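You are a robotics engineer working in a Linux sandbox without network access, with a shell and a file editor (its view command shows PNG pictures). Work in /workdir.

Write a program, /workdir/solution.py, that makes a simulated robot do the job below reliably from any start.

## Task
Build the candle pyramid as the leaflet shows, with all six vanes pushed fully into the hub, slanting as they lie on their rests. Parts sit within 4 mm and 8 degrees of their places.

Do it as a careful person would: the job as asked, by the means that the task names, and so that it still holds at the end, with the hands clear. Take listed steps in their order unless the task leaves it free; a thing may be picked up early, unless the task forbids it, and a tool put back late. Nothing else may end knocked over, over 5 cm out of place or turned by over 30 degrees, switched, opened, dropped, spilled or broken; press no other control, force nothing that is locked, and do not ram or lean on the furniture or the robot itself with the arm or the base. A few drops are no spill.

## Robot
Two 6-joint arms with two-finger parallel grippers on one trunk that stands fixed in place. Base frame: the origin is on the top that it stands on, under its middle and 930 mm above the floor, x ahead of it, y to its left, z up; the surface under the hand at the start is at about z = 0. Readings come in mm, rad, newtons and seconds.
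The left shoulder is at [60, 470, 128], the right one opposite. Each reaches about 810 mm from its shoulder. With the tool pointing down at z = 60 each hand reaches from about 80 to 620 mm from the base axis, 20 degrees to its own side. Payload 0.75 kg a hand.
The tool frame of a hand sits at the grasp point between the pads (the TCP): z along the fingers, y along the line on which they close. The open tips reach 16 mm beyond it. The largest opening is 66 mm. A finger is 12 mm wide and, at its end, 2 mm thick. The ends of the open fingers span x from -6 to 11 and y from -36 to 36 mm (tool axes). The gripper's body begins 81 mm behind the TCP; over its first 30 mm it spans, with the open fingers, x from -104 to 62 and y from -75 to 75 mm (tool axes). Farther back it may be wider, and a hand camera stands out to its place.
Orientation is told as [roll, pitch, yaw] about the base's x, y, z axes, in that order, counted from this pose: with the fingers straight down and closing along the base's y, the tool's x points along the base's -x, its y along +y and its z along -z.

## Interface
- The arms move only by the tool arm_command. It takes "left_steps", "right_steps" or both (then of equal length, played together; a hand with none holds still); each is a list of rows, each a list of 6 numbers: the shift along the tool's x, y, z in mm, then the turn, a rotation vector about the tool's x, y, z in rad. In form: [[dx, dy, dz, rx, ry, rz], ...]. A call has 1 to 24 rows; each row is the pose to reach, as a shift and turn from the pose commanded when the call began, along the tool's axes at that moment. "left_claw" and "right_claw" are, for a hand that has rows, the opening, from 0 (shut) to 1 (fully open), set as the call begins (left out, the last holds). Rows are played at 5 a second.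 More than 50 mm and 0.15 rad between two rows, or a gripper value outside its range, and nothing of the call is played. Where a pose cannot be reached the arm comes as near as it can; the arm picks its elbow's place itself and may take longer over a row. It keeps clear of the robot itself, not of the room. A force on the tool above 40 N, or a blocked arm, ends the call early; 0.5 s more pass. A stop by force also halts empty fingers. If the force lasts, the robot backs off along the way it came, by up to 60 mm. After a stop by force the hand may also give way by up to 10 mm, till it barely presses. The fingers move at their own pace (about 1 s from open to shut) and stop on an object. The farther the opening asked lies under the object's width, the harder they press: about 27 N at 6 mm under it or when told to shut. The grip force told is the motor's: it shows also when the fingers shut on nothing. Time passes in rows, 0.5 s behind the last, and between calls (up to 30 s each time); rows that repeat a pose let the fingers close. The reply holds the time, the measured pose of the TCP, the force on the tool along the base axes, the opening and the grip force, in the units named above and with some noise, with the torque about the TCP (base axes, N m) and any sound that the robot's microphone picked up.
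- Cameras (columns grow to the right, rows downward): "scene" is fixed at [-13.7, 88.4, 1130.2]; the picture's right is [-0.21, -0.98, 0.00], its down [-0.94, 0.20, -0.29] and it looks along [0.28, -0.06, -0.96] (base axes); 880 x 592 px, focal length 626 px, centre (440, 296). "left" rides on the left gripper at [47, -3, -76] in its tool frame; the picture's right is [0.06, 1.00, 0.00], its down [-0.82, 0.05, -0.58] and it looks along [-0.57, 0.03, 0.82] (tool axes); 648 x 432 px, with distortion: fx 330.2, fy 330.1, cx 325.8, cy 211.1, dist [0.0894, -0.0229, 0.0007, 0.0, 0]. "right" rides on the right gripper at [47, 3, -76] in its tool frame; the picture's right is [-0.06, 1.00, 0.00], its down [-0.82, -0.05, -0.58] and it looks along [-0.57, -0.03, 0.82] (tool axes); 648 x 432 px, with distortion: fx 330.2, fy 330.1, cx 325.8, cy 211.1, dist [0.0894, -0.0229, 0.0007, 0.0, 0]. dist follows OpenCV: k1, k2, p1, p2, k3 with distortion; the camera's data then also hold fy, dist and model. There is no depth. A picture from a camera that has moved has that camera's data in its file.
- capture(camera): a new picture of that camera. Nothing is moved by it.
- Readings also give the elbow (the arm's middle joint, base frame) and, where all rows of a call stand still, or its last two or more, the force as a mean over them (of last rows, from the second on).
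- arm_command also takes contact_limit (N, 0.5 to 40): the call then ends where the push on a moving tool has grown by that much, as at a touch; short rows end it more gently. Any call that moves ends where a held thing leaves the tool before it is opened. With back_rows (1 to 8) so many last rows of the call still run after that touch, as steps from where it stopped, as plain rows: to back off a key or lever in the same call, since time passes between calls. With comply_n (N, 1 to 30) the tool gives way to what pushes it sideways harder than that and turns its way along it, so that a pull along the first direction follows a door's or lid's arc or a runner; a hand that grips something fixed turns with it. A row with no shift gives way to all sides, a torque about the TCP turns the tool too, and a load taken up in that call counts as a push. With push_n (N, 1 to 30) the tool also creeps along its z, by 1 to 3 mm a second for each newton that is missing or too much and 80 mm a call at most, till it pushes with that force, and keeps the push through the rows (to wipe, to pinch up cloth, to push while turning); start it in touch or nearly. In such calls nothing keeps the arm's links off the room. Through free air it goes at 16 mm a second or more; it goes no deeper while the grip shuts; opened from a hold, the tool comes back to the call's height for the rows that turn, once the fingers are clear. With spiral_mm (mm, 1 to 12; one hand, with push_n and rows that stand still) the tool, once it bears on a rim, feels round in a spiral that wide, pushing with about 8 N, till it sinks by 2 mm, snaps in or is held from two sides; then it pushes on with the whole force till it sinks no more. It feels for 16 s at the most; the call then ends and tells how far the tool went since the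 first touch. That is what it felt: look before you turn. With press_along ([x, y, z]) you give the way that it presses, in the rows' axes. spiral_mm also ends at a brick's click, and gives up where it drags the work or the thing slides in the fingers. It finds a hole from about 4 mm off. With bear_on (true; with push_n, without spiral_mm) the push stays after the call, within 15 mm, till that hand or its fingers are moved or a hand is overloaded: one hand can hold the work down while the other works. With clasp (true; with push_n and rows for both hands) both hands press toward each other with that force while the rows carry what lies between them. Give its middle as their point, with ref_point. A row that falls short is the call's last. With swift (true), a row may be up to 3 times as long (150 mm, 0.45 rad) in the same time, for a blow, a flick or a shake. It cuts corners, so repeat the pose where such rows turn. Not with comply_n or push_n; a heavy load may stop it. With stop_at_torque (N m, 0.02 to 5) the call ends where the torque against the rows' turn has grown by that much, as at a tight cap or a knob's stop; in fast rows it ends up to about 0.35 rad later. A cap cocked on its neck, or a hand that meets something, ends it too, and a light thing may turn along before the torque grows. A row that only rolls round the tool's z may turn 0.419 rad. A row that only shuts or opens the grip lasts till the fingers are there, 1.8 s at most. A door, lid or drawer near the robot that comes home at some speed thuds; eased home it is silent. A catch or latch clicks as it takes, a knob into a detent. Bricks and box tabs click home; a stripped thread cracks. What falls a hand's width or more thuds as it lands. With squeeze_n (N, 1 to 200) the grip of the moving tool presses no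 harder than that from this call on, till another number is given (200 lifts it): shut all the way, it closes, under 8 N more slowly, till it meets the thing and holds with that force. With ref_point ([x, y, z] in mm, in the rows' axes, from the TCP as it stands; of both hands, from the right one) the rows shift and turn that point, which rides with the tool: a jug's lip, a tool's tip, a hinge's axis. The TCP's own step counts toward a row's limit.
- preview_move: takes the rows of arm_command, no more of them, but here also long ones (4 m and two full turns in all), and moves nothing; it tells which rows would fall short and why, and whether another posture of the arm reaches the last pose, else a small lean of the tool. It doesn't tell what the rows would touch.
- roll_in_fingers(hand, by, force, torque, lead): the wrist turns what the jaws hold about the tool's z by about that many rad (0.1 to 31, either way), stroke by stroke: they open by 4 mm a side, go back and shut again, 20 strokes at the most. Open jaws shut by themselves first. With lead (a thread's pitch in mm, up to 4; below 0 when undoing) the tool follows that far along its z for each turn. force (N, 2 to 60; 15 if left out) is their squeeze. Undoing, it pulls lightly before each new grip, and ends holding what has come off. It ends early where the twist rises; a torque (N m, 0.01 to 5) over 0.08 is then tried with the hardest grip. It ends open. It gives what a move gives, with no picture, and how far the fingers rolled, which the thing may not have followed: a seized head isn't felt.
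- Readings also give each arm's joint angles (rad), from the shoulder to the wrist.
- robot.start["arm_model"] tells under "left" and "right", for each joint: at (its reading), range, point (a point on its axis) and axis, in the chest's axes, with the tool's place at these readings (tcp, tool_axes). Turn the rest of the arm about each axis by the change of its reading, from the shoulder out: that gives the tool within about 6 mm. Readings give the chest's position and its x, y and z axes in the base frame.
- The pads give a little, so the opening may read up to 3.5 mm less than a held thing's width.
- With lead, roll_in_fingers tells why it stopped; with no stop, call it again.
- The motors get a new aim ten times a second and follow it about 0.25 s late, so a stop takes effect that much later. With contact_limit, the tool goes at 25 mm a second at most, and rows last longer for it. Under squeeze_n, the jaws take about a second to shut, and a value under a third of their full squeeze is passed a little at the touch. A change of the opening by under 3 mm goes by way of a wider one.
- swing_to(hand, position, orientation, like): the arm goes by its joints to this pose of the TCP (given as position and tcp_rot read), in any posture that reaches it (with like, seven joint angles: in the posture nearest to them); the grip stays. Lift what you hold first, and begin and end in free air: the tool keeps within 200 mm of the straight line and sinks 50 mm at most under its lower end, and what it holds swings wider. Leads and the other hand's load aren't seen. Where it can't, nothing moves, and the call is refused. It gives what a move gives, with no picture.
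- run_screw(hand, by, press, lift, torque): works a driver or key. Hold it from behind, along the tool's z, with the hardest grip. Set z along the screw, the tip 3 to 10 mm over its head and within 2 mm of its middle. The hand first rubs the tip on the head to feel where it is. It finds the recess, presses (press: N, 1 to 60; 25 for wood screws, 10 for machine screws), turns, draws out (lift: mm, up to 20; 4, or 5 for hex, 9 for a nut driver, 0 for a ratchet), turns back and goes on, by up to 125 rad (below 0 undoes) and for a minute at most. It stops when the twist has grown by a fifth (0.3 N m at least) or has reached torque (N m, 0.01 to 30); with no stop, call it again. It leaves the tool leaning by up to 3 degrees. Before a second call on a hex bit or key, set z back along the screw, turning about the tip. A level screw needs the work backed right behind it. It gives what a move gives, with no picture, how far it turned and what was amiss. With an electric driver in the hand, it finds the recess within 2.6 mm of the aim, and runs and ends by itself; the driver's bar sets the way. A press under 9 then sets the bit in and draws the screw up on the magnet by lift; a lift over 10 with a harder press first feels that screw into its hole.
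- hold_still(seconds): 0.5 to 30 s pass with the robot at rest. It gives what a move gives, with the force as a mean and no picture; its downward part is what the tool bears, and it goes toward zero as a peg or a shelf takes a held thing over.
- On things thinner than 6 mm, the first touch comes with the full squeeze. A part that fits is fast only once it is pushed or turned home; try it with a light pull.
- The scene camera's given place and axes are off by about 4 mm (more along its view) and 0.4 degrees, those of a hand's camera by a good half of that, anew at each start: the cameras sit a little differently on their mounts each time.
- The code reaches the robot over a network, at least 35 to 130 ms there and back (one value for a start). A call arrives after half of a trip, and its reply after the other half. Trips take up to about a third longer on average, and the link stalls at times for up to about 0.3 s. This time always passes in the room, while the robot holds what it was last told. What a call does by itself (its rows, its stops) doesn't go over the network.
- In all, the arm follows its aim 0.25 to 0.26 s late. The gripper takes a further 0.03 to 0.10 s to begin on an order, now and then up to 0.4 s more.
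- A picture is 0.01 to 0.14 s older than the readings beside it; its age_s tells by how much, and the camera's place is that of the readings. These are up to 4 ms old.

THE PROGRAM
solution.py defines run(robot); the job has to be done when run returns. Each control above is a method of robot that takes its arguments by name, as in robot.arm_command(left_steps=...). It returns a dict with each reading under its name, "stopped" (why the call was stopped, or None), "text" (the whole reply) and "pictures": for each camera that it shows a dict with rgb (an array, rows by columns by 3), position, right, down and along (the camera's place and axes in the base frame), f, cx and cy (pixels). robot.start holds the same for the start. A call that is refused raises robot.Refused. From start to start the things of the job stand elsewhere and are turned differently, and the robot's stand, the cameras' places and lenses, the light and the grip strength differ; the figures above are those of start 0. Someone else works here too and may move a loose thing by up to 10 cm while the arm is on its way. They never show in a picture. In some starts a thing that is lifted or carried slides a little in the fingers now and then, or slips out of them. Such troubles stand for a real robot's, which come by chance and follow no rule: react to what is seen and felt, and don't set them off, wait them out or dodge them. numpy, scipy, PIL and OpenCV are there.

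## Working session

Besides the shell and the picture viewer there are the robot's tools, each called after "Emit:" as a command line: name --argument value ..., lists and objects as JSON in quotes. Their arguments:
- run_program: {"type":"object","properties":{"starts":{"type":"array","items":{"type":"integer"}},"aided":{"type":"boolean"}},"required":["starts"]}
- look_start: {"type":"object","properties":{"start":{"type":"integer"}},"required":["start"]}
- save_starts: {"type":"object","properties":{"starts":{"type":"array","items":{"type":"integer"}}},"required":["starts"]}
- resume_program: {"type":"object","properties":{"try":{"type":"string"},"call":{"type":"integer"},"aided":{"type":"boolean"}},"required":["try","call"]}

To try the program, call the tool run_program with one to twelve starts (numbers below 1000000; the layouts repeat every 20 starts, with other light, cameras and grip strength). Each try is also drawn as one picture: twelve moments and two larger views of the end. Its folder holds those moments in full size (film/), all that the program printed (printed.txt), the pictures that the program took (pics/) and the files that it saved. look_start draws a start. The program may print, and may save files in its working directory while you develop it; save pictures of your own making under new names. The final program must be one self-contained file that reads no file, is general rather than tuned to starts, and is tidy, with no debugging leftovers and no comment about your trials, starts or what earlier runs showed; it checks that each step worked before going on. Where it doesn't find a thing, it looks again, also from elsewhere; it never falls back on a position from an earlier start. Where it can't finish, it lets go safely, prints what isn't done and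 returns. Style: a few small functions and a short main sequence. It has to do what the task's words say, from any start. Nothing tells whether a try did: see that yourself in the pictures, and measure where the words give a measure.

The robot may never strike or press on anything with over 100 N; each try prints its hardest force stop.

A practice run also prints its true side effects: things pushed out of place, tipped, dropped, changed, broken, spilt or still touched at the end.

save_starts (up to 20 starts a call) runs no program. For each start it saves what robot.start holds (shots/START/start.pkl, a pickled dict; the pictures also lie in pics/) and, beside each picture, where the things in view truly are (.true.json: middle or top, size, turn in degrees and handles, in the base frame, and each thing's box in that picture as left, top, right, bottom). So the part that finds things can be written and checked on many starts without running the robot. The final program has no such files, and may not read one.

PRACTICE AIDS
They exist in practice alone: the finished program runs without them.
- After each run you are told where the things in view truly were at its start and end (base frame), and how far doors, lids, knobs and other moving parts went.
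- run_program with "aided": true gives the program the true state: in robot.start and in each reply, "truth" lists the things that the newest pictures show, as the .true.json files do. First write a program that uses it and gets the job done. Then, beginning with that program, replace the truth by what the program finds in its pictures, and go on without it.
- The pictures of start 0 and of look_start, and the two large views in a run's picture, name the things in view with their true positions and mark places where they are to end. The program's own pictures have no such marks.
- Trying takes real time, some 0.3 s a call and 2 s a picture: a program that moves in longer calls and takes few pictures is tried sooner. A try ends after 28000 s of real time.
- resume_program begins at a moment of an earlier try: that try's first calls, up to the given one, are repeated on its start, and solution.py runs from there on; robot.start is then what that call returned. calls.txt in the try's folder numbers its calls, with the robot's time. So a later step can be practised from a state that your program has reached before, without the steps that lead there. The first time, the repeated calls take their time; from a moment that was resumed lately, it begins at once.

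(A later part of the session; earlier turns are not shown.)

View /tmp/m.png

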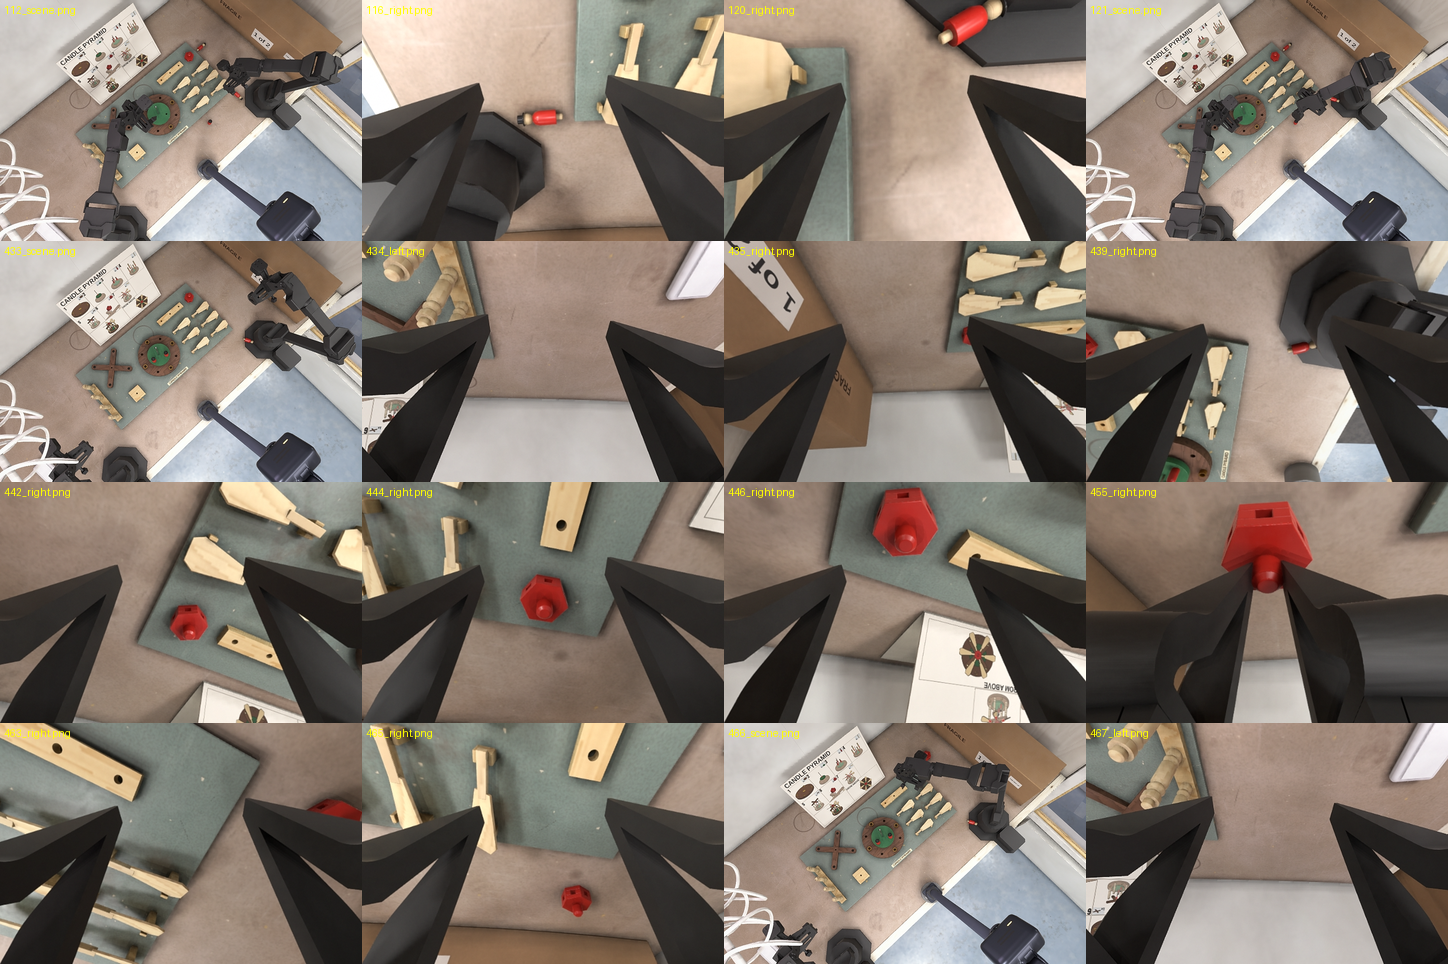

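```bash
cd /workdir; cmp solution.py runs/037_start236/solution.py && cat src/*.py | cmp - solution.py && echo "same file as last run"; python3 - <<'E'
import glob
from PIL import Image, ImageDraw
M=Image.new('RGB',(1600,1120))
for r,run in enumerate(('037_start221','037_start224')):
    fs=sorted(glob.glob(f'/workdir/runs/{run}/pics/*_left.png'),key=lambda f:int(f.split('/')[-1].split('_')[0]))
    for i,f in enumerate(fs[-23::3]):
        im=Image.open(f).crop((200,10,460,192)).resize((400,280),Image.LANCZOS); ImageDraw.Draw(im).text((4,4),run[-3:]+' '+f.split('/')[-1],fill=(0,0,255))
        M.paste(im,((i%4)*400,(2*r+i//4)*280))
M.save('/tmp/m.png')
E
```

```text
same file as last run
```

View /tmp/m.png

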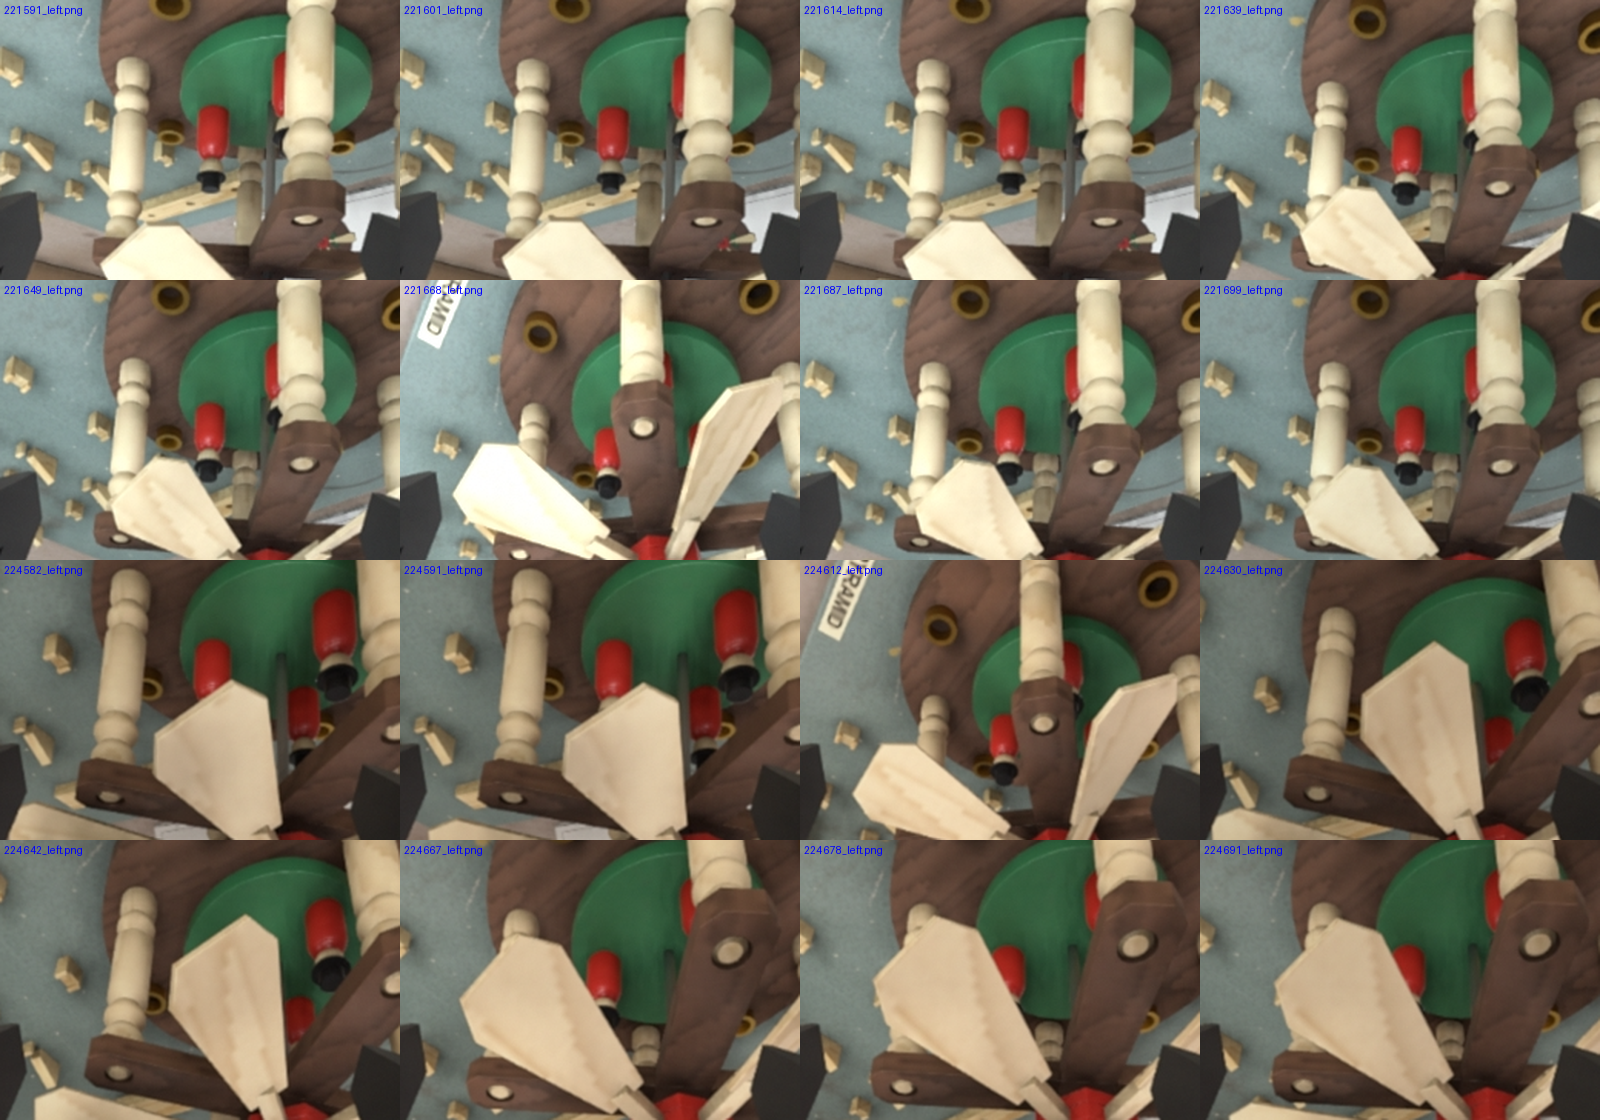

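```bash
cd /workdir; cmp solution.py runs/037_start236/solution.py && echo "same file as last run"; python3 -m py_compile solution.py && echo compiles; grep -c "open(\|pickle\|imwrite\|truth" solution.py; for d in runs/037_*; do echo "$d $(grep -c Setback $d/printed.txt) $(grep -c 'left the fingers\|left the tool' $d/printed.txt) $(tail -1 $d/printed.txt)"; done
```

```text
same file as last run
compiles
0
runs/037_start221 0 0 The pyramid is built.
runs/037_start224 0 0 The pyramid is built.
runs/037_start225 0 0 The pyramid is built.
runs/037_start226 0 0 The pyramid is built.
runs/037_start228 0 0 The pyramid is built.
runs/037_start229 0 0 The pyramid is built.
runs/037_start230 19 0 Not in place: 1 x hub, 1 x singer, 4 x pillar, 1 x cross, 6 x vane
runs/037_start231 0 0 The pyramid is built.
runs/037_start233 2 0 The pyramid is built.
runs/037_start234 0 0 The pyramid is built.
runs/037_start236 0 0 The pyramid is built.
runs/037_start239 0 0 The pyramid is built.
```

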